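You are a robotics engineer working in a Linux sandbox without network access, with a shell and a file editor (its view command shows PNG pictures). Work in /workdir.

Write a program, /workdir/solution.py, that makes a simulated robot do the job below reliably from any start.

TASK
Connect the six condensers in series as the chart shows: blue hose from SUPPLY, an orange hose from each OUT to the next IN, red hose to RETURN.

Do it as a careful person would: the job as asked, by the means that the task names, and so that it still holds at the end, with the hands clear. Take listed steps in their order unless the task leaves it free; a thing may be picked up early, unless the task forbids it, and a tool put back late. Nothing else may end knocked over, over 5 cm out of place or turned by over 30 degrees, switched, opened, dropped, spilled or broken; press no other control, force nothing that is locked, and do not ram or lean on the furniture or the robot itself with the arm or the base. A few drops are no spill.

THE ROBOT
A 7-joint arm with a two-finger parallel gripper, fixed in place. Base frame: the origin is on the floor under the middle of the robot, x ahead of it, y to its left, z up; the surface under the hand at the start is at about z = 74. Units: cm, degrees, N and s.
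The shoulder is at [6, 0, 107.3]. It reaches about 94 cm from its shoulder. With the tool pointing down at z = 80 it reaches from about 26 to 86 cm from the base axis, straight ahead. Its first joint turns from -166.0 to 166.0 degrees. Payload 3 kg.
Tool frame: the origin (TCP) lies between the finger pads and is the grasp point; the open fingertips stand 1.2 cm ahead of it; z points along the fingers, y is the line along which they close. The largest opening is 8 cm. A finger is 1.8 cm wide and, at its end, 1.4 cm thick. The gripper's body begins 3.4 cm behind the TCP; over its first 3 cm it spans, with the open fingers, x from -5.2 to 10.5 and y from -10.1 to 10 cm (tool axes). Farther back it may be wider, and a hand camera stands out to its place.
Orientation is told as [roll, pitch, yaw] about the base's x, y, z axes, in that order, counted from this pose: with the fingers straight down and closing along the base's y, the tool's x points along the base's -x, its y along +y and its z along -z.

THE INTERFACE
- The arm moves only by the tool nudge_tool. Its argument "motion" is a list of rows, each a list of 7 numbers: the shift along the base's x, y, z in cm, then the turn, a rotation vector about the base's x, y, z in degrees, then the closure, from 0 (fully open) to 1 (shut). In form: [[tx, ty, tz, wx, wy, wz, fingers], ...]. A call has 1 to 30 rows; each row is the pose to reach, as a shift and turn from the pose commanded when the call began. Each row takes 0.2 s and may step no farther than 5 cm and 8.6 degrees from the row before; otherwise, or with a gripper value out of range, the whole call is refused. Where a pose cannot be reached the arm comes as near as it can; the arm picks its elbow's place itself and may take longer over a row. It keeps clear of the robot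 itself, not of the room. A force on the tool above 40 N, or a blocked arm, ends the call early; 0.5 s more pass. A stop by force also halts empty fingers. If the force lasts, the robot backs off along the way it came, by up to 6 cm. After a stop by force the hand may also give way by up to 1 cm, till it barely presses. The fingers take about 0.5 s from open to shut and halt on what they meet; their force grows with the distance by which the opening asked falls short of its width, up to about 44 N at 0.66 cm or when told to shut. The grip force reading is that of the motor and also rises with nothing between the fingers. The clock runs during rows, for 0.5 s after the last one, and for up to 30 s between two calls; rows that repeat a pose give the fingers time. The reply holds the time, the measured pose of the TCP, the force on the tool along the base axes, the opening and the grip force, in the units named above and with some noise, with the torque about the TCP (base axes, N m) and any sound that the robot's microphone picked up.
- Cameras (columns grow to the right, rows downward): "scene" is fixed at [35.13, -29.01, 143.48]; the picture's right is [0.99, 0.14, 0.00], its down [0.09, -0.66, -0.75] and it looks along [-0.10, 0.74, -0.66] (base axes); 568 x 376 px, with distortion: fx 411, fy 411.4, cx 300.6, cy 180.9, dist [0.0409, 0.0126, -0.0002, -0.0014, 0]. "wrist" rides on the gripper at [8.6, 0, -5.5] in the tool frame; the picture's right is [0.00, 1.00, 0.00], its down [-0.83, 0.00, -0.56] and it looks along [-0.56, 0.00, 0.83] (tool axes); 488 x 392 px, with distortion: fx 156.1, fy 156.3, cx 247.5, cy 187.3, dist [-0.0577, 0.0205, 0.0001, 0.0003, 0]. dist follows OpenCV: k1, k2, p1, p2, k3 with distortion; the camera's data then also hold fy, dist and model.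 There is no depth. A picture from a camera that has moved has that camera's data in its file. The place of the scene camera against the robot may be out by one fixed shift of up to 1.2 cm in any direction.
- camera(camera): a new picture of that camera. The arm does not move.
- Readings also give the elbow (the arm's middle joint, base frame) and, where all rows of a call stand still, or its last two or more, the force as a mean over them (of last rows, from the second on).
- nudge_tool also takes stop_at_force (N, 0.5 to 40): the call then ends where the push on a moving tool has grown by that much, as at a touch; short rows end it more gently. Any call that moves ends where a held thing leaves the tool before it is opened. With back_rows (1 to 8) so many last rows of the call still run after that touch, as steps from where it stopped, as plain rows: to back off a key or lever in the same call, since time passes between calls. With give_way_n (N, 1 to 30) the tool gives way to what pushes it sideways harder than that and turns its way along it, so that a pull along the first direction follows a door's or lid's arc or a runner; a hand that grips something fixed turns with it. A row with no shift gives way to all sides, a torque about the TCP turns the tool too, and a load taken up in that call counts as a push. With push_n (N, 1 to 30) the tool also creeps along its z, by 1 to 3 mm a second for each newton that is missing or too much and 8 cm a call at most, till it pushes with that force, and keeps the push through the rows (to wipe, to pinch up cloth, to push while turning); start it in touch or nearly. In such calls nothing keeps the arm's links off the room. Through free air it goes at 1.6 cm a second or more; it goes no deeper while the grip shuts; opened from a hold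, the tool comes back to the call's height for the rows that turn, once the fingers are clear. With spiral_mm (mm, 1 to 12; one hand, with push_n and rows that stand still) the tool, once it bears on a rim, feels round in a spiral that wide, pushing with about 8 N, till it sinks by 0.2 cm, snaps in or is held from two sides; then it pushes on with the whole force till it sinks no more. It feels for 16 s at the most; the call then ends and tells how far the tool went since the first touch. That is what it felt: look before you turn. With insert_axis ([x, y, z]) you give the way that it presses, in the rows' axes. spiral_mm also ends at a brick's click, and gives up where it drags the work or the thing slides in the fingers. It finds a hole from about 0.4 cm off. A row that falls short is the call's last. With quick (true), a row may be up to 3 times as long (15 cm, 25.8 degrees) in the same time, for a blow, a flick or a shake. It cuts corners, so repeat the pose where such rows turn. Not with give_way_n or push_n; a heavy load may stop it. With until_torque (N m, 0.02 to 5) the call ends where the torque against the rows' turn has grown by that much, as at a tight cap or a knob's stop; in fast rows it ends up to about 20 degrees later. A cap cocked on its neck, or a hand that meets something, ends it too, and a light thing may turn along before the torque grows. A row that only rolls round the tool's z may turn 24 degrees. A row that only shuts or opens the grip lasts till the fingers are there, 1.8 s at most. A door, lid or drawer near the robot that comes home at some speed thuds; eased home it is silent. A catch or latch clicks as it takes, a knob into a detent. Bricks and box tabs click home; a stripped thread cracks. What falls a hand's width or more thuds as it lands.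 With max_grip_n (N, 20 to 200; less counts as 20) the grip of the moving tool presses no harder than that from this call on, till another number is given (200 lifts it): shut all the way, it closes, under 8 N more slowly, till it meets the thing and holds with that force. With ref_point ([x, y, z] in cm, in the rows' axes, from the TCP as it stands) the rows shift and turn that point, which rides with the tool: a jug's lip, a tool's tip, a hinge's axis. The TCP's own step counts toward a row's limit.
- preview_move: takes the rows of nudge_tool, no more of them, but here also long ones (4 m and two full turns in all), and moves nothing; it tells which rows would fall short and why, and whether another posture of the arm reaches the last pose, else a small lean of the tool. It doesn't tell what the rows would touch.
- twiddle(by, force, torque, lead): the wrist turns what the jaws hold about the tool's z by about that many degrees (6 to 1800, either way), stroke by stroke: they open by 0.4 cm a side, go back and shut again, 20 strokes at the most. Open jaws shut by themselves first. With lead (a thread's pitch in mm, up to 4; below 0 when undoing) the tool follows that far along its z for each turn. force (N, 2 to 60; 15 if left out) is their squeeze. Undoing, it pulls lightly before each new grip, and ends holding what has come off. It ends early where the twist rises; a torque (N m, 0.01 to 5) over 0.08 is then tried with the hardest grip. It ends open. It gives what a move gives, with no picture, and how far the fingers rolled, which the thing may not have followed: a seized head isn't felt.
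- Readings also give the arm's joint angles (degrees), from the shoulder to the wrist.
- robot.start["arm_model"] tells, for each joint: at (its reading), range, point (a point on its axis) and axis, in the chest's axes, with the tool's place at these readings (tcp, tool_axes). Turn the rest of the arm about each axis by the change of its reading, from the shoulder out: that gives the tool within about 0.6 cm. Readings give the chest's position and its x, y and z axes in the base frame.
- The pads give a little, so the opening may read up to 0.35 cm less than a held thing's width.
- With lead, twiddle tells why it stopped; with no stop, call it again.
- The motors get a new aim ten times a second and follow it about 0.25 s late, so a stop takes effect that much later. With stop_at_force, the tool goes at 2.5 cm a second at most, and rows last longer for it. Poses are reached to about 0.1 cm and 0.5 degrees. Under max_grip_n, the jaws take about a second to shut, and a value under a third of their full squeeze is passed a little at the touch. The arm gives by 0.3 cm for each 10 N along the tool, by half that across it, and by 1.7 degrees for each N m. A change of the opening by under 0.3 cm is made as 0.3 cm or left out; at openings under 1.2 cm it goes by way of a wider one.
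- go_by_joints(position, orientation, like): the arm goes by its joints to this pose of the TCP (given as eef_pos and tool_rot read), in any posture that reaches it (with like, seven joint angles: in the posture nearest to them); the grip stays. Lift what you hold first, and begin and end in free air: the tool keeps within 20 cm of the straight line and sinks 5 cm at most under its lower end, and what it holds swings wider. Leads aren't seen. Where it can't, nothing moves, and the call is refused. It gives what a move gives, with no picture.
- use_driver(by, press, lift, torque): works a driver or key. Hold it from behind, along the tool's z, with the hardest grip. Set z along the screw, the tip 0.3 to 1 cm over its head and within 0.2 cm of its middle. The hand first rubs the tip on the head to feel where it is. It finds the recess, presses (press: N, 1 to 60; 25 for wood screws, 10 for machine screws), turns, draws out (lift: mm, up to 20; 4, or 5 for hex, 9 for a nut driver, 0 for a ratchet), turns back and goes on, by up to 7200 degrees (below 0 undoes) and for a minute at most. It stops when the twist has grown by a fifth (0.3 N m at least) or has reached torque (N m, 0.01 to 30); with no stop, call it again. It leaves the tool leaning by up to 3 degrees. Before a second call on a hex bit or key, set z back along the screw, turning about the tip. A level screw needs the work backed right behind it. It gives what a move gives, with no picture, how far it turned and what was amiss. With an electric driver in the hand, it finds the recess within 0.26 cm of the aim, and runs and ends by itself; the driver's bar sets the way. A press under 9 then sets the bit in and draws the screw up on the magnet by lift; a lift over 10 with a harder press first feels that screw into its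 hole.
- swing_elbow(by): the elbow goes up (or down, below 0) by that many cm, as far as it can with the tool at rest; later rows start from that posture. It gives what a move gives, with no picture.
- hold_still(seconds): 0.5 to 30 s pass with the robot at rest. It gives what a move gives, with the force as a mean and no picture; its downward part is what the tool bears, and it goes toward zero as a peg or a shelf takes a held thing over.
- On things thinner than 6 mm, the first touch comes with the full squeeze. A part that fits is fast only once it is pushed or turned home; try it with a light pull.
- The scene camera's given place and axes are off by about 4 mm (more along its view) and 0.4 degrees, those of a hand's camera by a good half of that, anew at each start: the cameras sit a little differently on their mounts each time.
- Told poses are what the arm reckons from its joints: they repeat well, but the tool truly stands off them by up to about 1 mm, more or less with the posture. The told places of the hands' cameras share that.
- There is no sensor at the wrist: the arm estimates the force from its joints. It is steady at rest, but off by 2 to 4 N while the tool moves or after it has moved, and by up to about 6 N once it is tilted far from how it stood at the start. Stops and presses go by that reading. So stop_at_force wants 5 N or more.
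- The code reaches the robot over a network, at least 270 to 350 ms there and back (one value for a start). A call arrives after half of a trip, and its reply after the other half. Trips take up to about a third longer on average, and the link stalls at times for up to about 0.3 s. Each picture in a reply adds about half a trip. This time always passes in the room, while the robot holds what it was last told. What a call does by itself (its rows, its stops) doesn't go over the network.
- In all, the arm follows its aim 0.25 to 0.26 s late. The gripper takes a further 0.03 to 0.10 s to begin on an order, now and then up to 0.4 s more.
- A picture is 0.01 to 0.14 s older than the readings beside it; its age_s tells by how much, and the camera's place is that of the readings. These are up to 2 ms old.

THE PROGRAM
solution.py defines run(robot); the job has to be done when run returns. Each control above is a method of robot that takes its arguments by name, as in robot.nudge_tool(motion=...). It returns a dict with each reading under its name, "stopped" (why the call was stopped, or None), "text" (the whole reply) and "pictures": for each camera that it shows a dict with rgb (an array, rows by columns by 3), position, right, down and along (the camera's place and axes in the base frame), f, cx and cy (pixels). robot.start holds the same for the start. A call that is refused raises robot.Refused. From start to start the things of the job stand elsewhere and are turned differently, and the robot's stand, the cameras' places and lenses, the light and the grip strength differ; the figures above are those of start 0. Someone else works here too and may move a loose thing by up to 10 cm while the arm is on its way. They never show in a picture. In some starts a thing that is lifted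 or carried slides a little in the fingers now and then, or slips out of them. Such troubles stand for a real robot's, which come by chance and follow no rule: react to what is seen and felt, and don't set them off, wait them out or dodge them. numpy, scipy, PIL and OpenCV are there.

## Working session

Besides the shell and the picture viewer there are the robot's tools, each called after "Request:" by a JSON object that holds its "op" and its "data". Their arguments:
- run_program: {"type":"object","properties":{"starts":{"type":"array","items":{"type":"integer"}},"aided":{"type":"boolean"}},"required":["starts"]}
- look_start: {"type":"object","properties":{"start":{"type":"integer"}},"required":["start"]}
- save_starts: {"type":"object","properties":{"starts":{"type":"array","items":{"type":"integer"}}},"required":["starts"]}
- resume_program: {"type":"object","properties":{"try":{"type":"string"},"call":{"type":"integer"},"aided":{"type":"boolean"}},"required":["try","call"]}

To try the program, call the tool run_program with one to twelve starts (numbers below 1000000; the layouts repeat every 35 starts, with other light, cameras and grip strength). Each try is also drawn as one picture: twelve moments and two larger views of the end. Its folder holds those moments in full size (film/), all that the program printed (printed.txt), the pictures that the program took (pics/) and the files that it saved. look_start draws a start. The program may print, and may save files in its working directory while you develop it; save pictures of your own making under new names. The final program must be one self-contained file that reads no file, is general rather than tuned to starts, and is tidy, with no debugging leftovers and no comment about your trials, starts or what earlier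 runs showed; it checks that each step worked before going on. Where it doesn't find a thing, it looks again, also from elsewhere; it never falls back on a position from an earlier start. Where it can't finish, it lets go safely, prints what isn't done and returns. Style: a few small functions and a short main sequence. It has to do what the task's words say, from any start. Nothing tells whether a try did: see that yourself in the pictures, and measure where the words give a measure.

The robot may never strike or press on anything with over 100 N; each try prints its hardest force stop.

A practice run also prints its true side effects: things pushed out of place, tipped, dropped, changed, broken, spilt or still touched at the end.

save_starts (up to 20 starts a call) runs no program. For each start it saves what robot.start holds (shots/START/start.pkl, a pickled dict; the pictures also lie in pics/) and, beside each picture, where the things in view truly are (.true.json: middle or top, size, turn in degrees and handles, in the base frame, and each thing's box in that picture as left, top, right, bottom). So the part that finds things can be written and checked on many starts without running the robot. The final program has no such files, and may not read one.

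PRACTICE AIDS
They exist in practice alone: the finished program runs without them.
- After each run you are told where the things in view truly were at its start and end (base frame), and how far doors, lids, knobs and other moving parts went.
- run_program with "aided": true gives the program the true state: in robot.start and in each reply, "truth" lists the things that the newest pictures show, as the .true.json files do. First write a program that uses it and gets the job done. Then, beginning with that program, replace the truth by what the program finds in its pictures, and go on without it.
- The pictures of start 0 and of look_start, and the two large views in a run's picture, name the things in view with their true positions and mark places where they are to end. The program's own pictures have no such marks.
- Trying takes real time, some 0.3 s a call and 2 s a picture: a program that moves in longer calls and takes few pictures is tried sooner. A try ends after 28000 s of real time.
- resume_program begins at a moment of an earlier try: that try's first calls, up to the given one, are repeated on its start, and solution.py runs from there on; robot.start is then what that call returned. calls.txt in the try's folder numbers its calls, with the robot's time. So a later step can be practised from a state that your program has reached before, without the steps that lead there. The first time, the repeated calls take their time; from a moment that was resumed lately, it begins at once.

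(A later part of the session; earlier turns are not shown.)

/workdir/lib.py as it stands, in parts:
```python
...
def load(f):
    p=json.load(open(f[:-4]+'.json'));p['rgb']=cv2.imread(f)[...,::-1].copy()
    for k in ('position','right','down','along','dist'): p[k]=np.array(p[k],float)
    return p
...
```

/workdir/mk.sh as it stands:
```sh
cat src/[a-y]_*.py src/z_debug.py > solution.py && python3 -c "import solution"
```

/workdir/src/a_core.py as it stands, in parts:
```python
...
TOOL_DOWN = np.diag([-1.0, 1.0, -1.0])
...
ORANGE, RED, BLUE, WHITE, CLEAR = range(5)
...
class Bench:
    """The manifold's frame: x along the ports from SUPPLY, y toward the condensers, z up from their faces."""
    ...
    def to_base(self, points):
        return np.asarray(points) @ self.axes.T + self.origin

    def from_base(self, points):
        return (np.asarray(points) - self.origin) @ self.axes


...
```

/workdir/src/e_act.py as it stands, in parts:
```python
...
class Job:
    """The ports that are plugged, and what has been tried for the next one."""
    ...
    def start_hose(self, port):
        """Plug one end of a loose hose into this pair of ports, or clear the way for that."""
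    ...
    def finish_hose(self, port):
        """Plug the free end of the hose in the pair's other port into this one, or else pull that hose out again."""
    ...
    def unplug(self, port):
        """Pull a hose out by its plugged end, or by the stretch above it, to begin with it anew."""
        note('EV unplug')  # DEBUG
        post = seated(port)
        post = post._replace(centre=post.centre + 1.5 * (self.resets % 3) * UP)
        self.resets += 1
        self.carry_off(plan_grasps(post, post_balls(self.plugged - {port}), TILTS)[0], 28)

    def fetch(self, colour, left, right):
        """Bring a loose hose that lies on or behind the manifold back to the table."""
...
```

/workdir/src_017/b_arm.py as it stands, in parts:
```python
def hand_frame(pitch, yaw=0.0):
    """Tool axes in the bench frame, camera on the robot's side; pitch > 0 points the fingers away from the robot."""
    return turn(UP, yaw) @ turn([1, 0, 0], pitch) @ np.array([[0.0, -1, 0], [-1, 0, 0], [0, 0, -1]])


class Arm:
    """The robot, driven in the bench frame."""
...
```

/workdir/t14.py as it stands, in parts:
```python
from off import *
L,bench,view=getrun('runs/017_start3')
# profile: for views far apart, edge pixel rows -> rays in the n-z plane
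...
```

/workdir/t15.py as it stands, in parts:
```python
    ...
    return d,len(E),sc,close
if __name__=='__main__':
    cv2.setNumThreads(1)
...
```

```bash
cd /workdir; cat src/e_act.py src/z_debug.py
```

```text
def set_up(robot):
    """Find the manifold and calibrate the wrist camera on its ports."""
    arm = Arm(robot, find_manifold(robot.start["pictures"].values()))
    arm.go(np.r_[arm.at[:2], max(arm.at[2], 22)], opening=1.3)
    arm.go((np.array([24, -16, 20.0]), hand_frame(0)))
    arm.lower_elbow()
    views = [arm.look_from([u, -15, 14], hand_frame(-10)) for u in (8, 24, 40)]
    arm.bench = find_manifold([view.picture for view in views])
    for point, pitch, yaw in (([40, -5, 12], 5, 25), ([34, -3, 11], 46, 0), ([12, -3, 11], 46, 0), ([8, -5, 12], 5, -25)):
        views.append(arm.look_from(point, hand_frame(pitch, yaw)))
    arm.bench, arm.mount = calibrate(views, arm.bench)
    return arm


def survey(arm, colours):
    """The hoses of these colours that lie loose, and the views that show them."""
    stations = [([u, -14 - 3 * (k % 2), 13], hand_frame(-12 + 18 * (k % 2))) for k, u in enumerate(range(-5, 56, 12))]
    stations = stations[::-1] if arm.at[0] > 25 else stations
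    arm.travel(*stations[0], opening=1.3)
    views = [arm.look_from(*station) for station in stations]
    ends = [find_couplings(views, colour, [-18, -33, -4.7], [68, -3, -1]) for colour in colours]
    return [hose for some in ends for hose in join_ends(views, some)], views


def view_ports(arm, left, right):
    """Views of the ports between two places on the manifold: from the front, well to both sides, and from above."""
    low = [([u, -10.5, 7.5], hand_frame(44)) for u in np.linspace(left - 12, right + 13, round((right - left) / 9) + 4)]
    high = [([u + 6, -10.5, 13], hand_frame(10)) for u in np.arange(right, left - 1, -12)]
    arm.travel(*low[0], opening=1.3)
    return [arm.look_from(*station) for station in low + high]


def pitch_of(held):
    return np.degrees(np.arctan2(held.axis[0], held.axis[2]))


def tip_of(held):
    return held.centre + 2.02 * held.axis


def close_on(arm, grasp):
    """Go in from the stand-off and shut the fingers; False if something was in the way."""
    if not arm.go(grasp.point - 0.6 * grasp.way, step=0.5, stop_at_force=12):
        return False
    if grasp.on_table:
        if not arm.go(grasp.point + 0.5 * grasp.way, step=0.1, stop_at_force=6):
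            note('touch', f1((arm.at - grasp.point) @ grasp.way))  # DEBUG
            arm.go(arm.at - 0.1 * grasp.way, rest=1)
    else:
        arm.go(grasp.point, step=0.3, stop_at_force=8)
    arm.go(opening=0)
    return True


def let_go(arm, way, opening):
    """Open the fingers and back out."""
    arm.go(opening=opening, rest=2)
    arm.go(arm.at - 2 * way, arm.at - 8 * way, step=1.5)


def as_gripped(end):
    """A coupling that stands on its tip is stood upright sideways by the fingers."""
    return end._replace(axis=unit(end.axis * [0.3, 1, 1])) if end.axis[2] < -0.8 else end


def take(arm, target, balls, views):
    """Grasp a coupling for plugging, after a close look if there are views of it; its pose in the tool frame, or None."""
    seen = planned = as_gripped(target)
    grasp = next((g for g in plan_grasps(planned, balls, TILTS)[:24:3] if g.cost < 3 and arm.reaches((g.point, g.frame))), None)
    if grasp is None:
        return None
    note('grasp', f1(grasp.cost), f1(grasp.point), f1(grasp.frame[:, 2]), f1(grasp.way), grasp.opening, grasp.on_table)  # DEBUG
    arm.travel(grasp.point - 7 * grasp.way, grasp.frame, opening=grasp.opening)
    arm.go((grasp.point - 3 * grasp.way, grasp.frame), step=1.5, rest=1)
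    if views:
        seen = look_closer(arm.look(), views, target, grasp.way)
        if seen is None:
            let_go(arm, grasp.way, grasp.opening)
            return None
        seen = as_gripped(seen)
        spin = Rotation.align_vectors([seen.axis], [planned.axis])[0].as_matrix()
        grasp = grasp._replace(point=seen.centre + spin @ (grasp.point - planned.centre), frame=spin @ grasp.frame, way=spin @ grasp.way)
    for again in (True, False):
        arm.go((grasp.point - 1.8 * grasp.way, grasp.frame), opening=grasp.opening, step=1.0, rest=1)
        if not (close_on(arm, grasp) and 0.9 < arm.gap < 1.4):
            let_go(arm, grasp.way, grasp.opening)
            return None
        held = seen._replace(centre=(seen.centre - arm.at) @ arm.frame * [1, 0, 1], axis=unit(seen.axis @ arm.frame * [1, 0, 1]))
        note('held', f1(held.centre), f1(held.axis))  # DEBUG
        if target.centre[2] > -1.5:
            return held
        found = in_hand([arm.look(hide_hand=False)], arm.at, arm.frame, held, 0.03)
        slid = (found.centre - held.centre) @ held.axis
        if slid > -0.25 or not again:
            return found
        arm.go(opening=grasp.opening, rest=1)
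        grasp, seen = grasp._replace(point=grasp.point + 1.2 * slid * seen.axis), seen._replace(centre=seen.centre + 1.2 * slid * seen.axis)


def drag(arm, hose, hoses, avoid):
    """Drag a hose to a free place on the table, drawing its ends apart on the last stretch."""
    grasps = handles(hose, hose_balls(hoses, hose))[:6]
    for grasp, place in grasps[len(avoid) // 2:] + grasps[:len(avoid) // 2]:
        end = min(hose.ends, key=lambda end: np.linalg.norm(end.centre - place.centre))
        spin, shift = free_place(hose, end, [other for other in hoses if other is not hose], avoid)
        goal, frame = end.centre + shift + spin @ (grasp.point - end.centre), spin @ grasp.frame
        if not arm.reaches((grasp.point, grasp.frame), (goal, frame)):
            continue
        note('drag', f1(grasp.cost), f1(place.centre), f1(place.score), f1(goal))  # DEBUG
        arm.travel(grasp.point + 8 * UP, grasp.frame, opening=grasp.opening)
        arm.go((grasp.point - 2 * grasp.way, grasp.frame), step=1.5, rest=1)
        if close_on(arm, grasp) and arm.gap > 0.3:
            goal[2] = arm.at[2] - max(place.centre[2] - LYING, 0)
            near, far = sorted(hose.line[[0, -1]], key=lambda point: np.linalg.norm(point - place.centre))
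            apart = spin @ unit((near - far) * [1, 1, 0]) * np.clip(6 - np.linalg.norm(near - far), 0, 3) * 1.5
            arm.go(arm.at + 2.5 * UP, (goal - apart + 2 * UP, frame), goal + 0.8 * UP, step=1.5)
            arm.go(goal + 0.1 * UP, step=0.5, stop_at_force=6)
        let_go(arm, -UP, max(2.2, arm.gap + 0.8))
        return


def tip_at(held, point, yaw, pitch=None):
    """The hand's pose that brings the held coupling's tip to a point, upright unless a pitch is given."""
    frame = hand_frame(min(pitch_of(held), 54) if pitch is None else pitch, yaw)
    return np.array(point, float) - frame @ tip_of(held), frame


def inspect(arm, held, port, yaw, height, twice):
    """Look at the held coupling over the port, and first before the blue manifold if `twice`; its pose and the port's mouth."""
    views, mouth = [], np.array([PORTS[port], 0, 0])
    if twice:
        front = [PORTS[[port, port ^ 1]].mean(), -9, height]
        arm.go(tip_at(held, mouth + height * UP, yaw), tip_at(held, front, yaw), tip_at(held, [*front[:2], 1.5], yaw, 12), step=2.0, rest=2)
        views.append(arm.look(hide_hand=False))
        arm.go(tip_at(held, front, yaw), step=2.0)
    arm.go(tip_at(held, mouth + height * UP, yaw), step=1.2, rest=2)
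    views.append(arm.look(hide_hand=False))
    return in_hand(views, arm.at, arm.frame, held, 0.04 if twice else 0.1), mouth + port_shift(views[-1], port)


def find_hole(arm, touch, frame):
    """Set the tip down around the place where the port should be; the height at which it met the port, or None."""
    for offset in POKES:
        if not arm.go((touch + offset + 0.5 * UP, frame), step=0.3, rest=1) or np.linalg.norm(arm.at - touch - offset) > 0.9:
            return None
        arm.go(arm.at - 1.1 * UP, step=0.15, rest=2)
        note('poke', f1(offset), f1(arm.at - touch))  # DEBUG
        if arm.at[2] < touch[2] - 0.17:
            return touch[2]
        touch = touch + max(arm.at[2] - touch[2] - 0.05, 0) * UP
        arm.go(arm.at + 1.1 * UP, step=0.4)
    return None


def push_home(arm, held, level):
    """Push on into the port, rocking the coupling about its tip if it sticks; True once it has clicked home."""
    clicks, pops, sent = arm.clicks, arm.pops, 0.6
    if level < 2.6:
        arm.go(arm.at - 0.45 * UP, step=0.12, rest=1)
        arm.go(opening=1.9, rest=1)
        rise = 2.85 - level
        arm.go(arm.at * [1, 1, 0] + 2.3 * UP, step=0.3, rest=1)
        arm.go(opening=0)
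        held, level = held._replace(centre=held.centre + rise * held.axis), level + rise
        note('EV regrip')  # DEBUG
    for deeper, rock in ((0.7, 0), (0.55, 0), (0.1, 4), (0.1, -8), (0.1, 8), (0.2, -4)):
        frame = turn(arm.frame[:, 1], -rock) @ arm.frame
        free = arm.go((arm.at + (arm.frame - frame) @ tip_of(held) - deeper * UP, frame), step=0.12, rest=2)
        sent, depth = sent + deeper, level - arm.at[2]
        note('push', f1(sent), f1(depth))  # DEBUG
        if arm.clicks > clicks or not free or depth < 0.25:
            break
    if free:
        arm.go(arm.at + (sent - depth - 0.15) * UP, step=0.4)
    return arm.clicks - clicks > arm.pops - pops


def plug(arm, held, port, yaw, height):
    """Bring the held coupling over the port at this height, feel for the hole and push; True once it has clicked home."""
    for attempt in range(4):
        held, mouth = inspect(arm, held, port, yaw, height, attempt > 0)
        touch, frame = tip_at(held, mouth, yaw, min(pitch_of(held) + 1, 57))
        if arm.gap < 0.9 or attempt and not (25 < pitch_of(held) < 64 and touch[2] > 2.0):
            return False
        clicks = arm.clicks
        arm.go((touch + UP, frame), step=1.0)
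        level = find_hole(arm, touch, frame)
        if arm.clicks > clicks or level is not None and push_home(arm, held, level):
            return True
        arm.go(arm.at + 1.8 * UP, step=0.5)
    return False


def lay_down(arm, held, spot):
    """Carry a hose away from the manifold and put it on the table, tips toward the robot."""
    frame = hand_frame(pitch_of(held) - 90)
    point = np.r_[spot, LYING + 0.3] - frame @ held.centre
    arm.go(np.r_[arm.at[:2], max(arm.at[2], 12)], np.array([arm.at[0], -14, max(arm.at[2], 12)]), step=2.0)
    arm.go((point + [0, 4, 14], frame), point + [0, 3, 6], step=2.5)
    arm.go(point, step=1.0, stop_at_force=8)
    let_go(arm, -UP, max(2.4, arm.gap + 1))


def plug_first(arm, held, port):
    """Plug in a hose that hangs by one end, coming in low so that the free end trails toward the robot."""
    yaw, u = (8, PORTS[port]) if port % 2 else (-10, min(PORTS[port] + 2.5, 43.5))
    if not (arm.go(arm.at + 8 * UP, step=2.0)
            and arm.go(tip_at(held, [np.clip(arm.at[0], 0, 50), -14, 11], yaw), tip_at(held, [u, -12, 11], yaw), step=2.5)
            and arm.go(tip_at(held, [u, -9, 8], yaw), tip_at(held, [u, -9, 1.2], yaw), tip_at(held, [u, -2, 1.2], yaw), step=1.5)
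            and plug(arm, held, port, yaw, 1.2)):
        return False
    arm.go(opening=1.9, rest=2)
    aside = 0.5 * arm.frame[:, 1] * np.sign(arm.frame[0, 1])
    arm.go(arm.at + 0.4 * UP, arm.at + 0.4 * UP + aside, opening=2.9, rest=1)
    let_go(arm, turn(UP, yaw) @ unit([0, 1, -0.15]), 2.9)
    return True


class Job:
    """The ports that are plugged, and what has been tried for the next one."""

    def __init__(self, arm):
        self.arm, self.plugged, self.tried, self.spot = arm, set(), [], np.array([24.0, -19])
        self.misses = self.resets = 0

    def tried_near(self, ends):
        return [spot for spot in self.tried if any(np.linalg.norm(end.centre - spot) < 1.5 for end in ends)]

    def choose(self, hoses, port):
        """The hose to work on next, and its coupling if that can be taken for plugging as it lies."""
        choices = []
        for hose in (hose for hose in hoses if hose.colour == seated(port).colour):
            balls, failures = hose_balls(hoses, hose), len(self.tried_near(hose.ends))
            base = 0.8 * (len(hose.ends) < 2) + failures + 0.03 * hose.ends[0].centre[0]
            base += hardness(hose)  # DEBUG
            choices.append((base + 1.8 + min([grasp.cost for grasp, _ in handles(hose, balls)] + [9]), hose, None))
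            for end in hose.ends:
                doubt = 4 * max(0.62 - end.score, 0) + 0.5 * ((end is left_end(hose)) == self.resets % 2) + len(self.tried_near([end]))
                for grasp in plan_grasps(end, balls, TILTS, rolls=[0])[:1] if failures < 3 else []:
                    if grasp.cost + doubt < 1.3 + 0.15 * len(self.tried) and self.arm.reaches((grasp.point, grasp.frame)):
                        choices.append((base + grasp.cost + doubt, hose, end))
        note('choices', [(f1(c[0]), c[2] is not None, f1((c[2] or c[1].ends[0]).centre, 0)) for c in choices])  # DEBUG
        return min(choices, key=lambda choice: choice[0])[1:]

    def start_hose(self, port):
        """Plug one end of a loose hose into this pair of ports, or clear the way for that."""
        hoses, views = survey(self.arm, {seated(k).colour for k in range(len(PORTS)) if k not in self.plugged})
        if not any(hose.colour == seated(port).colour for hose in hoses):
            return self.fetch(seated(port).colour, 0, PORTS[-1])
        in_the_way = [hose for hose in hoses if (abs(hose.line - [PORTS[port] + 3.5, -1, 4]) < [8, 7, 6.5]).all(1).any()
                      and len(self.tried_near(hose.ends)) < 2 and len(self.tried) < 6]
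        hose, end = self.choose(hoses, port)
        others = [other for other in in_the_way if other is not hose]
        if others or end is None:
            hose = (others + [hose])[0]
            drag(self.arm, hose, hoses, self.tried_near(hose.ends) + [np.array([PORTS[port] + 3.5, -15, LYING])] * bool(others))
            return self.tried.append(hose.ends[0].centre)
        self.tried.append(end.centre)
        held, port = take(self.arm, end, hose_balls(hoses, hose), views), port + (end is not left_end(hose))
        if held is None:
            return None
        self.spot, self.misses = np.clip(end.centre[:2], [0, -22], [52, -17]), 0
        note('EV p%d' % port)  # DEBUG
        if plug_first(self.arm, held, port):
            self.plugged.add(port)
        elif self.arm.gap > 0.3:
            lay_down(self.arm, held, self.spot)
        elif self.arm.at[1] > -10:
            let_go(self.arm, unit([0, 1, -0.15]), 2.4)
            self.fetch(end.colour, PORTS[port], PORTS[port])
        return None

    def finish_hose(self, port):
        """Plug the free end of the hose in the pair's other port into this one, or else pull that hose out again."""
        arm, middle = self.arm, PORTS[[port, port ^ 1]].mean()
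        views = view_ports(arm, middle + self.misses, middle + self.misses)
        ends = free_ends(views, port ^ 1, [seated(k) for k in self.plugged])
        held = take(arm, ends[0], post_balls(self.plugged), views) if ends else None
        if held is not None:
            arm.go(arm.at + max(4 - arm.at[2], 1.5) * UP, step=1.5)
            if plug(arm, held, port, 0, 2.5):
                self.plugged.add(port)
                self.tried, self.resets = [], 0
            elif arm.gap > 0.9:
                arm.go(tip_at(held, [PORTS[port], -5.5, 2], 0), tip_at(held, [PORTS[port], -5.5, -1.5], 0, 30), step=1.0)
            let_go(arm, unit([0, 1, -0.15]), 2.0)
        self.misses += 1 if ends else 2
        if port not in self.plugged and self.misses > 3 and not arm.pops:
            self.unplug(port ^ 1)

    def carry_off(self, grasp, force):
        """Pinch the hose at the grasp, lift it with no more than this force, and lay it on the table."""
        arm = self.arm
        arm.travel(grasp.point - 7 * grasp.way, grasp.frame, opening=grasp.opening)
        arm.go(grasp.point, step=0.8, stop_at_force=10)
        arm.go(opening=0)
        if arm.gap > 0.3 and arm.go(arm.at + 18 * UP, step=0.6, stop_at_force=force):
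            lay_down(arm, Coupling(ORANGE, np.array([0.2, 0, 0.7]), unit([1, 0, 1]), 0), self.spot)
        else:
            let_go(arm, grasp.way, max(2.4, arm.gap + 1))

    def unplug(self, port):
        """Pull a hose out by its plugged end, or by the stretch above it, to begin with it anew."""
        note('EV unplug')  # DEBUG
        post = seated(port)
        post = post._replace(centre=post.centre + 1.5 * (self.resets % 3) * UP)
        self.resets += 1
        self.carry_off(plan_grasps(post, post_balls(self.plugged - {port}), TILTS)[0], 28)

    def fetch(self, colour, left, right):
        """Bring a loose hose that lies on or behind the manifold back to the table."""
        views = view_ports(self.arm, left, right)
        known = [follow_hose(views, seated(k), HOSE_LENGTH / 2)[0][0] for k in self.plugged]
        strands = find_strands(views, colour, [left - 12, -3.5, 0], [right + 14, 7, 10], np.reshape(known, (-1, 3)))
        grasps = pinches([(2 * (1 - strand.score) + len(self.tried_near([strand])), strand) for strand in strands], post_balls(self.plugged))
        note('EV fetch%d' % len(grasps))  # DEBUG
        for grasp, strand in grasps[:5]:
            if self.arm.reaches((grasp.point, grasp.frame)):
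                self.tried.append(strand.centre)
                return self.carry_off(grasp, 7)
        return None

    def check(self):
        """Strike out the ports whose couplings have come out; after a pop, feel for those that the views leave in doubt."""
        arm = self.arm
        views = view_ports(arm, 0, PORTS[max(self.plugged)])
        states = {port: port_state(views, port) for port in sorted(self.plugged, reverse=True)}
        lost = {port for port, state in states.items() if state is False}
        for port in (port for port, state in states.items() if state is None):
            if len(lost) < arm.pops:
                if take(arm, seated(port), post_balls(self.plugged), []) is None:
                    lost.add(port)
                else:
                    let_go(arm, unit([0, 1, -0.15]), 2.0)
        note('EV lost%s' % sorted(lost))  # DEBUG
        self.plugged -= lost
        arm.pops = self.misses = 0


def run(robot):
    job = Job(set_up(robot))
    for _ in range(100):
        if job.plugged and (job.arm.pops or len(job.plugged) == len(PORTS)):
            job.check()
        if len(job.plugged) == len(PORTS):
            break
        port = min(set(range(len(PORTS))) - job.plugged)
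        note('LINK', port) if not job.tried and port ^ 1 not in job.plugged else None  # DEBUG
        if port ^ 1 in job.plugged:
            job.finish_hose(port)
        else:
            job.start_hose(port)
    job.arm.travel([24, -16, 16], hand_frame(10))
    print("plugged", len(job.plugged))


import pickle, time
LOG = []
def f1(v, k=2): return np.round(np.asarray(v, float), k).tolist()
def note(*a):
    with open('trace.txt', 'a') as f:
        print('#', *a, file=f)
def trace(arm, goal):
    r = arm.reply; e = np.linalg.norm(arm.at - goal[0]); a = np.degrees(Rotation.from_matrix(arm.frame @ goal[1].T).magnitude())
    force = np.array(r.get("mean force", r["wrist_force"])) @ arm.bench.axes
    with open('trace.txt', 'a') as f:
        print('t', r['time_s'], f1(arm.at), 'e %.2f %.1f' % (e, a), 'F', np.round(force).astype(int).tolist(), 'g', r['finger_gap'], 'q', np.round(r['joint angles']).astype(int).tolist(), r.get('heard') or '', r['stopped'] or '', file=f)
def keep(arm, shot):
    p = shot['pictures']['wrist']
    LOG.append(dict(position=np.array(p['position']), truth=shot.get('truth'), origin=arm.bench.origin, yaw=arm.bench.yaw, mount=arm.mount, at=arm.at, frame=arm.frame, gap=arm.reply['finger_gap'], t=arm.reply['time_s']))
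    pickle.dump(LOG, open('log.pkl', 'wb'))
    note('pic', len(LOG) - 1, 'wall %d' % (time.time() - T0))
    if time.time() - T0 > CAP:
        raise TimeoutError
def hardness(hose):
    mid = np.mean([e.centre for e in hose.ends], 0)
    return HARD * np.linalg.norm(hose.line - mid, axis=1).max()
T0, CAP, HARD = time.time(), 1900, 0.7
_run = run
def run(robot):
    try:
        _run(robot)
    except TimeoutError:
        print('cap')
```

```bash
cd /workdir; cat off.py; cat sm.py; cat hv.py; ls runs; ls runs/* | head -40; cat pv.sh
```

```text
import sys,pickle,glob,os,time
from lib import load,save,grid
for f in sorted(glob.glob('src/[a-y]_*.py')): exec(open(f).read())
def trace(*a): pass
def keep(*a): pass
def note(*a): pass
def f1(v, k=2): return np.round(np.asarray(v, float), k).tolist()
def getrun(d,idx=None):
    L=pickle.load(open(d+'/log.pkl','rb'))
    fs=sorted(glob.glob(d+'/pics/*wrist.png'),key=lambda f:int(os.path.basename(f).split('_')[0]))
    fs=fs[-len(L):] if len(fs)>len(L) else fs
    bench=Bench(L[-1]['origin'],L[-1]['yaw']); mount=L[-1]['mount']
    def view(i):
        b0=Bench(L[i]['origin'],L[i]['yaw'])
        v=View(load(fs[i]),bench,mount)
        v.hide_hand(bench.from_base(b0.to_base(L[i]['at'])),bench.axes.T@b0.axes@L[i]['frame'],L[i]['gap']) if hasattr(v,'hide_hand') else None
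        return v
    return L,bench,view
def truths(L,bench,idx):
    out=[]
    for i in idx:
        col=None
        for t in L[i]['truth'] or []:
            if t['name']!='hose coupling': col=t['name'].split()[0]; continue
            c=bench.from_base(t['centre']); h=np.radians(t['yaw']-90); ti=np.radians(t['tilt'])
            d=np.array([np.cos(h)*np.sin(ti),np.sin(h)*np.sin(ti),np.cos(ti)])@bench.axes
            out=[o for o in out if np.linalg.norm(o[1]-c)>.5]+[(col,c,d)]
    return out
import sys,re,glob,ast
run=sys.argv[1]
for d in ([f'runs/{run}_start{s}' for s in sys.argv[2:]] or sorted(glob.glob(f'runs/{run}_start*'),key=lambda d:int(d.split('start')[1]))):
    print('==',d.split('start')[1],end=''); pic=0; wall=0; cand=[]; seats=[]
    def flush():
        global cand,seats
        if seats: print(' V%s:%s'%(pic,''.join(seats)),end=''); seats=[]
        if cand: c=max(cand,key=lambda c:c[1]+.03*max(c[2],-3)); print(' c(%s|%s)'%(','.join(map(str,c[0])),c[1]),end=''); cand=[]
    for l in open(d+'/trace.txt'):
        if l.startswith('# seat'):
            m=re.match(r'# seat (\d+) (\[.*?\]) (\S+) (\S+)',l); o=eval(m[2]); s=float(m[4])
            seats.append('#' if s>(.58 if m[3]=='True' else .45) and sum(x*x for x in o)**.5<.3 else '.' if m[3]=='True' or s>.55 and o[2]>.45 else '?'); continue
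        if l.startswith('# candidate'):
            m=re.match(r'# candidate (\[.*?\]) (\[.*?\]) (\S+) (\S+) (\S+)',l); m[5]=='True' and cand.append((eval(m[1]),float(m[3]),float(m[4]))); continue
        if l.startswith(('# found','# pair')): continue
        flush()
        if l.startswith('# pic'): pic=int(l.split()[2]); wall=l.split()[4]
        elif l.startswith('# LINK'): print('\n L%s@%s'%(l.split()[2],wall),end='')
        elif l.startswith('# drag'): print(' D%d'%pic,end='')
        elif l.startswith('# close'): print(' g%d(%s)'%(pic,l.split()[-1]),end='')
        elif l.startswith('# held'): print('H',end='')
        elif l.startswith('# poke'): print('.',end='')
        elif l.startswith('# REPLUG'): print(' R',end='')
        elif l.startswith('# EV'): print(' '+l[5:].strip(),end='')
        elif l.startswith('t '):
            for k,v in (('snap','S'),('pop','!POP'),('thud','!thud'),('limit at 40','!40N'),('blocked','!blk'),('left the','!slip'),('slipped','!slip')):
                if k in l: print(v,end='')
    flush(); print(' END@%s'%wall)
from off import *
import re
run=sys.argv[1]
for d in sorted(glob.glob(f'runs/{run}_start*'),key=lambda d:int(d.split('start')[1])):
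    L=pickle.load(open(d+'/log.pkl','rb')); bench=Bench(L[-1]['origin'],L[-1]['yaw'])
    print('==',d)
    def pairs(i):
        out=[];cur=None
        for t in L[i]['truth'] or []:
            if t['name']!='hose coupling':
                cur=[t['name'],bench.from_base(t['centre']) if 'centre' in t else None]; out.append(cur)
            elif cur: cur.append((bench.from_base(t['centre']),t['tilt']))
        return [o for o in out if len(o)==4]
    for i,l in enumerate(L):
        if 0.9<l['gap']<1.24 and 6.5<l['at'][2]<9.5 and l['at'][1]>-5:
            for o in pairs(i):
                ds=[np.linalg.norm(e[0]-l['at']) for e in o[2:]]
                if min(ds)<2:
                    k=int(np.argmin(ds)); a,b=o[2+k],o[3-k]
                    y=np.degrees(np.arctan2(-l['frame'][1,1],-l['frame'][0,1]))
                    s=''
                    for j in range(i+1,min(i+8,len(L))):
                        if L[j]['gap']>1.24 and L[j]['at'][2]>7:
                            for o2 in pairs(j):
                                for k2 in (0,1):
                                    c=o2[2+k2][0]
                                    if abs(c[1])<.3 and abs(c[2]-1.05)<.3 and -6<c[0]-a[0][0]<1 and o2[0]==o[0] and (not s or c[0]>best): best=c[0]; s='land %s tilt %d mid %s'%(f1(o2[3-k2][0]-c*[1,0,0],1),o2[3-k2][1],f1(o2[1]-c*[1,0,0],0))
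                    print(i,o[0][:3],'yaw %d'%y,'hang',f1((b[0]-a[0])@turn(UP,y),1),'tilt %d'%b[1],'mid',f1((o[1]-a[0])@turn(UP,y),0),s)
002_start1
004_start0
005_start0
006_start0
007_start0
008_start0
009_start0
010_start0
011_start0
011_start12
011_start13
011_start19
011_start2
011_start21
011_start23
011_start4
011_start5
011_start6
011_start8
011_start9
012_start0
012_start2
013_start0
013_start12
013_start19
013_start2
013_start4
013_start5
013_start8
013_start9
014_start9
015_start0
015_start13
015_start2
015_start4
015_start8
015_start9
016_start0
016_start13
016_start2
016_start4
016_start8
016_start9
017_start0
017_start1
017_start12
017_start13
017_start19
017_start2
017_start21
017_start3
017_start4
017_start5
017_start8
017_start9
runs/002_start1:
pics

runs/004_start0:
calls.txt
film
film.png
pics
printed.txt
solution.py

runs/005_start0:
calls.txt
film
film.png
pics
printed.txt
solution.py

runs/006_start0:
calls.txt
film
film.png
pics
printed.txt
solution.py

runs/007_start0:
calls.txt
film
film.png
pics
printed.txt
solution.py

runs/008_start0:
calls.txt
film
film.png
pics
# usage: pv.sh run start picfrom picto  - trace between pictures
sed -e 's/ q \[[^]]*\]//; s/, /,/g; s/np.float64//g; s/stopped in row \([0-9]*\): the force on the tool changed.*/STOP/' runs/$1_start$2/trace.txt | awk -v a=$3 -v b=$4 '/^# pic/{p=$3; if(p>=a&&p<=b)print "pic",p; next} p>=a&&p<=b' | grep -v "${SKIP:-^# found\|^# pair\|^# candidate}" | cut -c1-${W:-120}
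```

```bash
cd /workdir; cat > fake.py <<'EOF'
import sys,pickle,glob,os,time,re,traceback
import numpy as np
from lib import load
src=''.join(open(f).read() for f in sorted(glob.glob('src/[a-y]_*.py')))
exec(compile(src,'sol','exec'))
def trace(*a): pass
def keep(*a): pass
QUIET=('found','pair','short')
def note(*a):
    if a[0] not in QUIET: print('#',*a)
def f1(v, k=2): return np.round(np.asarray(v, float), k).tolist()
def hardness(h): return 0
class Fake:
    class Refused(Exception): pass
    def __init__(s,d,lo,hi):
        L=pickle.load(open(d+'/log.pkl','rb'))
        fs=sorted(glob.glob(d+'/pics/*wrist.png'),key=lambda f:int(os.path.basename(f).split('_')[0]))
        s.fs=fs[-len(L):]; s.L=L; s.range=(lo,hi)
        s.bench=Bench(L[-1]['origin'],L[-1]['yaw']); s.mount=L[-1]['mount']
        s.p=s.bench.to_base([24,-14,16.]); s.R=s.bench.axes@hand_frame(0); s.gap=1.3; s.t=0; s.width=1.15; s.snap=False
        s.start=s.rep()
    def rep(s,**k):
        return dict(eef_pos=s.p.copy(),tool_rot=Rotation.from_matrix(s.R@TOOL_DOWN).as_euler('xyz',degrees=True),finger_gap=s.gap,stopped=None,text='',time_s=s.t,**k)
    def nudge_tool(s,motion,**k):
        m=np.array(motion); assert 1<=len(m)<=30,len(m)
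        d=np.diff(np.vstack([np.zeros(7),m]),axis=0)
        assert np.linalg.norm(d[:,:3],axis=1).max()<=5 and np.isfinite(m).all()
        s.p=s.p+m[-1,:3]; s.R=Rotation.from_rotvec(m[-1,3:6],degrees=True).as_matrix()@s.R
        s.gap=8*(1-m[-1,6]) or s.width; s.t+=.2*len(m)+.5
        z=s.bench.from_base(s.p)[2]
        return s.rep(**({'heard':'snap'} if s.snap and z<1.9 and m[-1,2]<-.4 else {}))
    def preview_move(s,motion): return {}
    def go_by_joints(s,**k): return s.rep()
    def camera(s,camera):
        at=s.bench.from_base(s.p)
        i=min(range(*s.range),key=lambda i:np.linalg.norm(s.L[i]['at']-at)+3*np.linalg.norm(s.L[i]['frame']-s.bench.axes.T@s.R))
        return {'pictures':{'wrist':load(s.fs[i])}}
def mk(d,lo,hi):
    r=Fake(d,lo,hi); arm=Arm(r,r.bench); arm.mount=r.mount; return r,Job(arm)
def attempt(name,f):
    t=time.time(); print('=====',name)
    try: print('->',f())
    except Exception: traceback.print_exc()
    print('%.0f s'%(time.time()-t))
if __name__=='__main__':
    r,j=mk('runs/017_start3',7,16); r.snap=True
    attempt('start',lambda:j.start_hose(0))
    r.range=(14,26); j.plugged={0}
    attempt('finish',lambda:j.finish_hose(1))
    attempt('unplug',lambda:j.unplug(0))
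    attempt('check',j.check)
    r.range=(7,13); attempt('fetch',lambda:j.fetch(BLUE,0,5))
    r,j=mk('runs/017_start9',7,13); attempt('drag',lambda:j.start_hose(0)); attempt('drag',lambda:j.start_hose(2))
    r,j=mk('runs/017_start12',39,45); j.plugged={0,1}; attempt('fetch',lambda:j.fetch(ORANGE,0,5))
EOF
python3 fake.py 2>&1 | cut -c1-220
```

```text
===== start
# choices [(2.28, False, [12.0, -15.0, -4.0]), (1.08, True, [12.0, -15.0, -4.0]), (0.7, True, [8.0, -15.0, -4.0])]
# grasp 0.34 [7.77, -13.92, -3.24] [-0.07, -0.66, -0.75] [0.0, 0.01, -1.0] 2.6 True
# close [7.7, -14.56, -4.14] [-0.11, -0.99, -0.01] -> [7.69, -14.56, -4.17] [-0.11, -0.99, 0.02] [7.71, -14.6, -4.07] 0.8
# held [0.22, -0.0, 0.73] [0.74, -0.0, 0.67]
# in hand [0.22, -0.0, 0.73] [0.74, -0.0, 0.67] -> [0.22, -0.14, 0.73] 47.72 1.03
# EV p0
# in hand [0.22, -0.14, 0.73] [0.74, -0.0, 0.67] -> [1.05, -0.17, 1.5] 46.75 1.1
# ports [0, 1, 2, 4] [-0.03, -0.05, 0.01] 0.06
# poke [0.0, 0.0, 0.0] [0.0, -0.0, -0.6]
# push 1.3 1.3
# push 1.85 1.85
# push 1.95 1.99
# push 2.05 2.03
# push 2.15 2.19
# push 2.35 2.35
# in hand [1.05, -0.17, 1.5] [0.73, 0.0, 0.69] -> [1.95, -0.25, 2.28] 58.39 2.04
# ports [0, 1, 2, 4] [-0.03, -0.05, 0.01] 0.06
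# poke [0.0, 0.0, 0.0] [0.0, -0.0, -0.6]
# push 1.3 1.3
# push 1.85 1.85
# push 1.95 2.02
# push 2.05 2.01
# push 2.15 2.22
# push 2.35 2.35
# in hand [1.95, -0.25, 2.28] [0.85, -0.0, 0.52] -> [3.01, -0.31, 2.91] 66.14 2.04
# ports [0, 1, 2, 4] [-0.03, -0.05, 0.01] 0.06
-> None
18 s
===== finish
# candidate [4.0, -0.1, 2.0] [-0.0, 0.1, -1.0] 0.8 -0.49 True
# grasp 0.1 [3.99, -0.5, 2.59] [0.0, 0.79, -0.61] [0.0, 0.99, 0.14] 2.6 False
# close [3.99, -0.13, 1.99] [-0.0, 0.14, -0.99] -> [3.99, -0.14, 2.01] [-0.0, 0.16, -0.99] [3.99, -0.27, 1.96] 0.89
# held [0.25, 0.0, 0.66] [0.69, 0.0, 0.72]
# in hand [0.25, 0.0, 0.66] [0.69, 0.0, 0.72] -> [-0.07, -0.09, 0.26] 43.99 1.1
# ports [1, 2, 3, 4] [-0.05, -0.01, -0.02] 0.1
# poke [0.0, 0.0, 0.0] [-0.0, 0.0, -0.6]
-> None
4 s
===== unplug
# EV unplug
-> None
0 s
===== check
# seat 1 [-0.63, 0.04, 0.86] False 0.36
# seat 0 [-0.03, -0.06, -0.06] False 0.74
# EV lost[]
-> None
1 s
===== fetch
# EV fetch6
-> None
1 s
===== drag
# choices [(2.31, False, [13.0, -20.0, -4.0]), (1.11, True, [13.0, -20.0, -4.0]), (0.61, True, [9.0, -20.0, -4.0])]
# free place [0.92, 37.43, -1.5, -11.55, 0.0]
# drag 3.29 [6.13, -6.83, -1.86] 0.0 [2.22, -18.89, -1.54]
-> None
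26 s
===== drag
# choices [(3.37, False, [48.0, -17.0, -4.0]), (2.17, True, [48.0, -17.0, -4.0]), (1.68, True, [44.0, -15.0, -4.0]), (3.1, False, [39.0, -19.0, -4.0]), (1.9, True, [39.0, -19.0, -4.0]), (1.4, True, [35.0, -18.0, -4.0]), 
# free place [1.24, -22.28, -18.83, -10.73, 0.0]
# drag 0.12 [20.33, -11.27, -4.08] 0.68 [1.49, -21.95, -3.48]
-> None
20 s
===== fetch
# EV fetch6
-> None
1 s
```

```bash
cd /workdir; sh mk.sh; rm -rf src_018; cp -r src src_018
```

```text
(no output)
```

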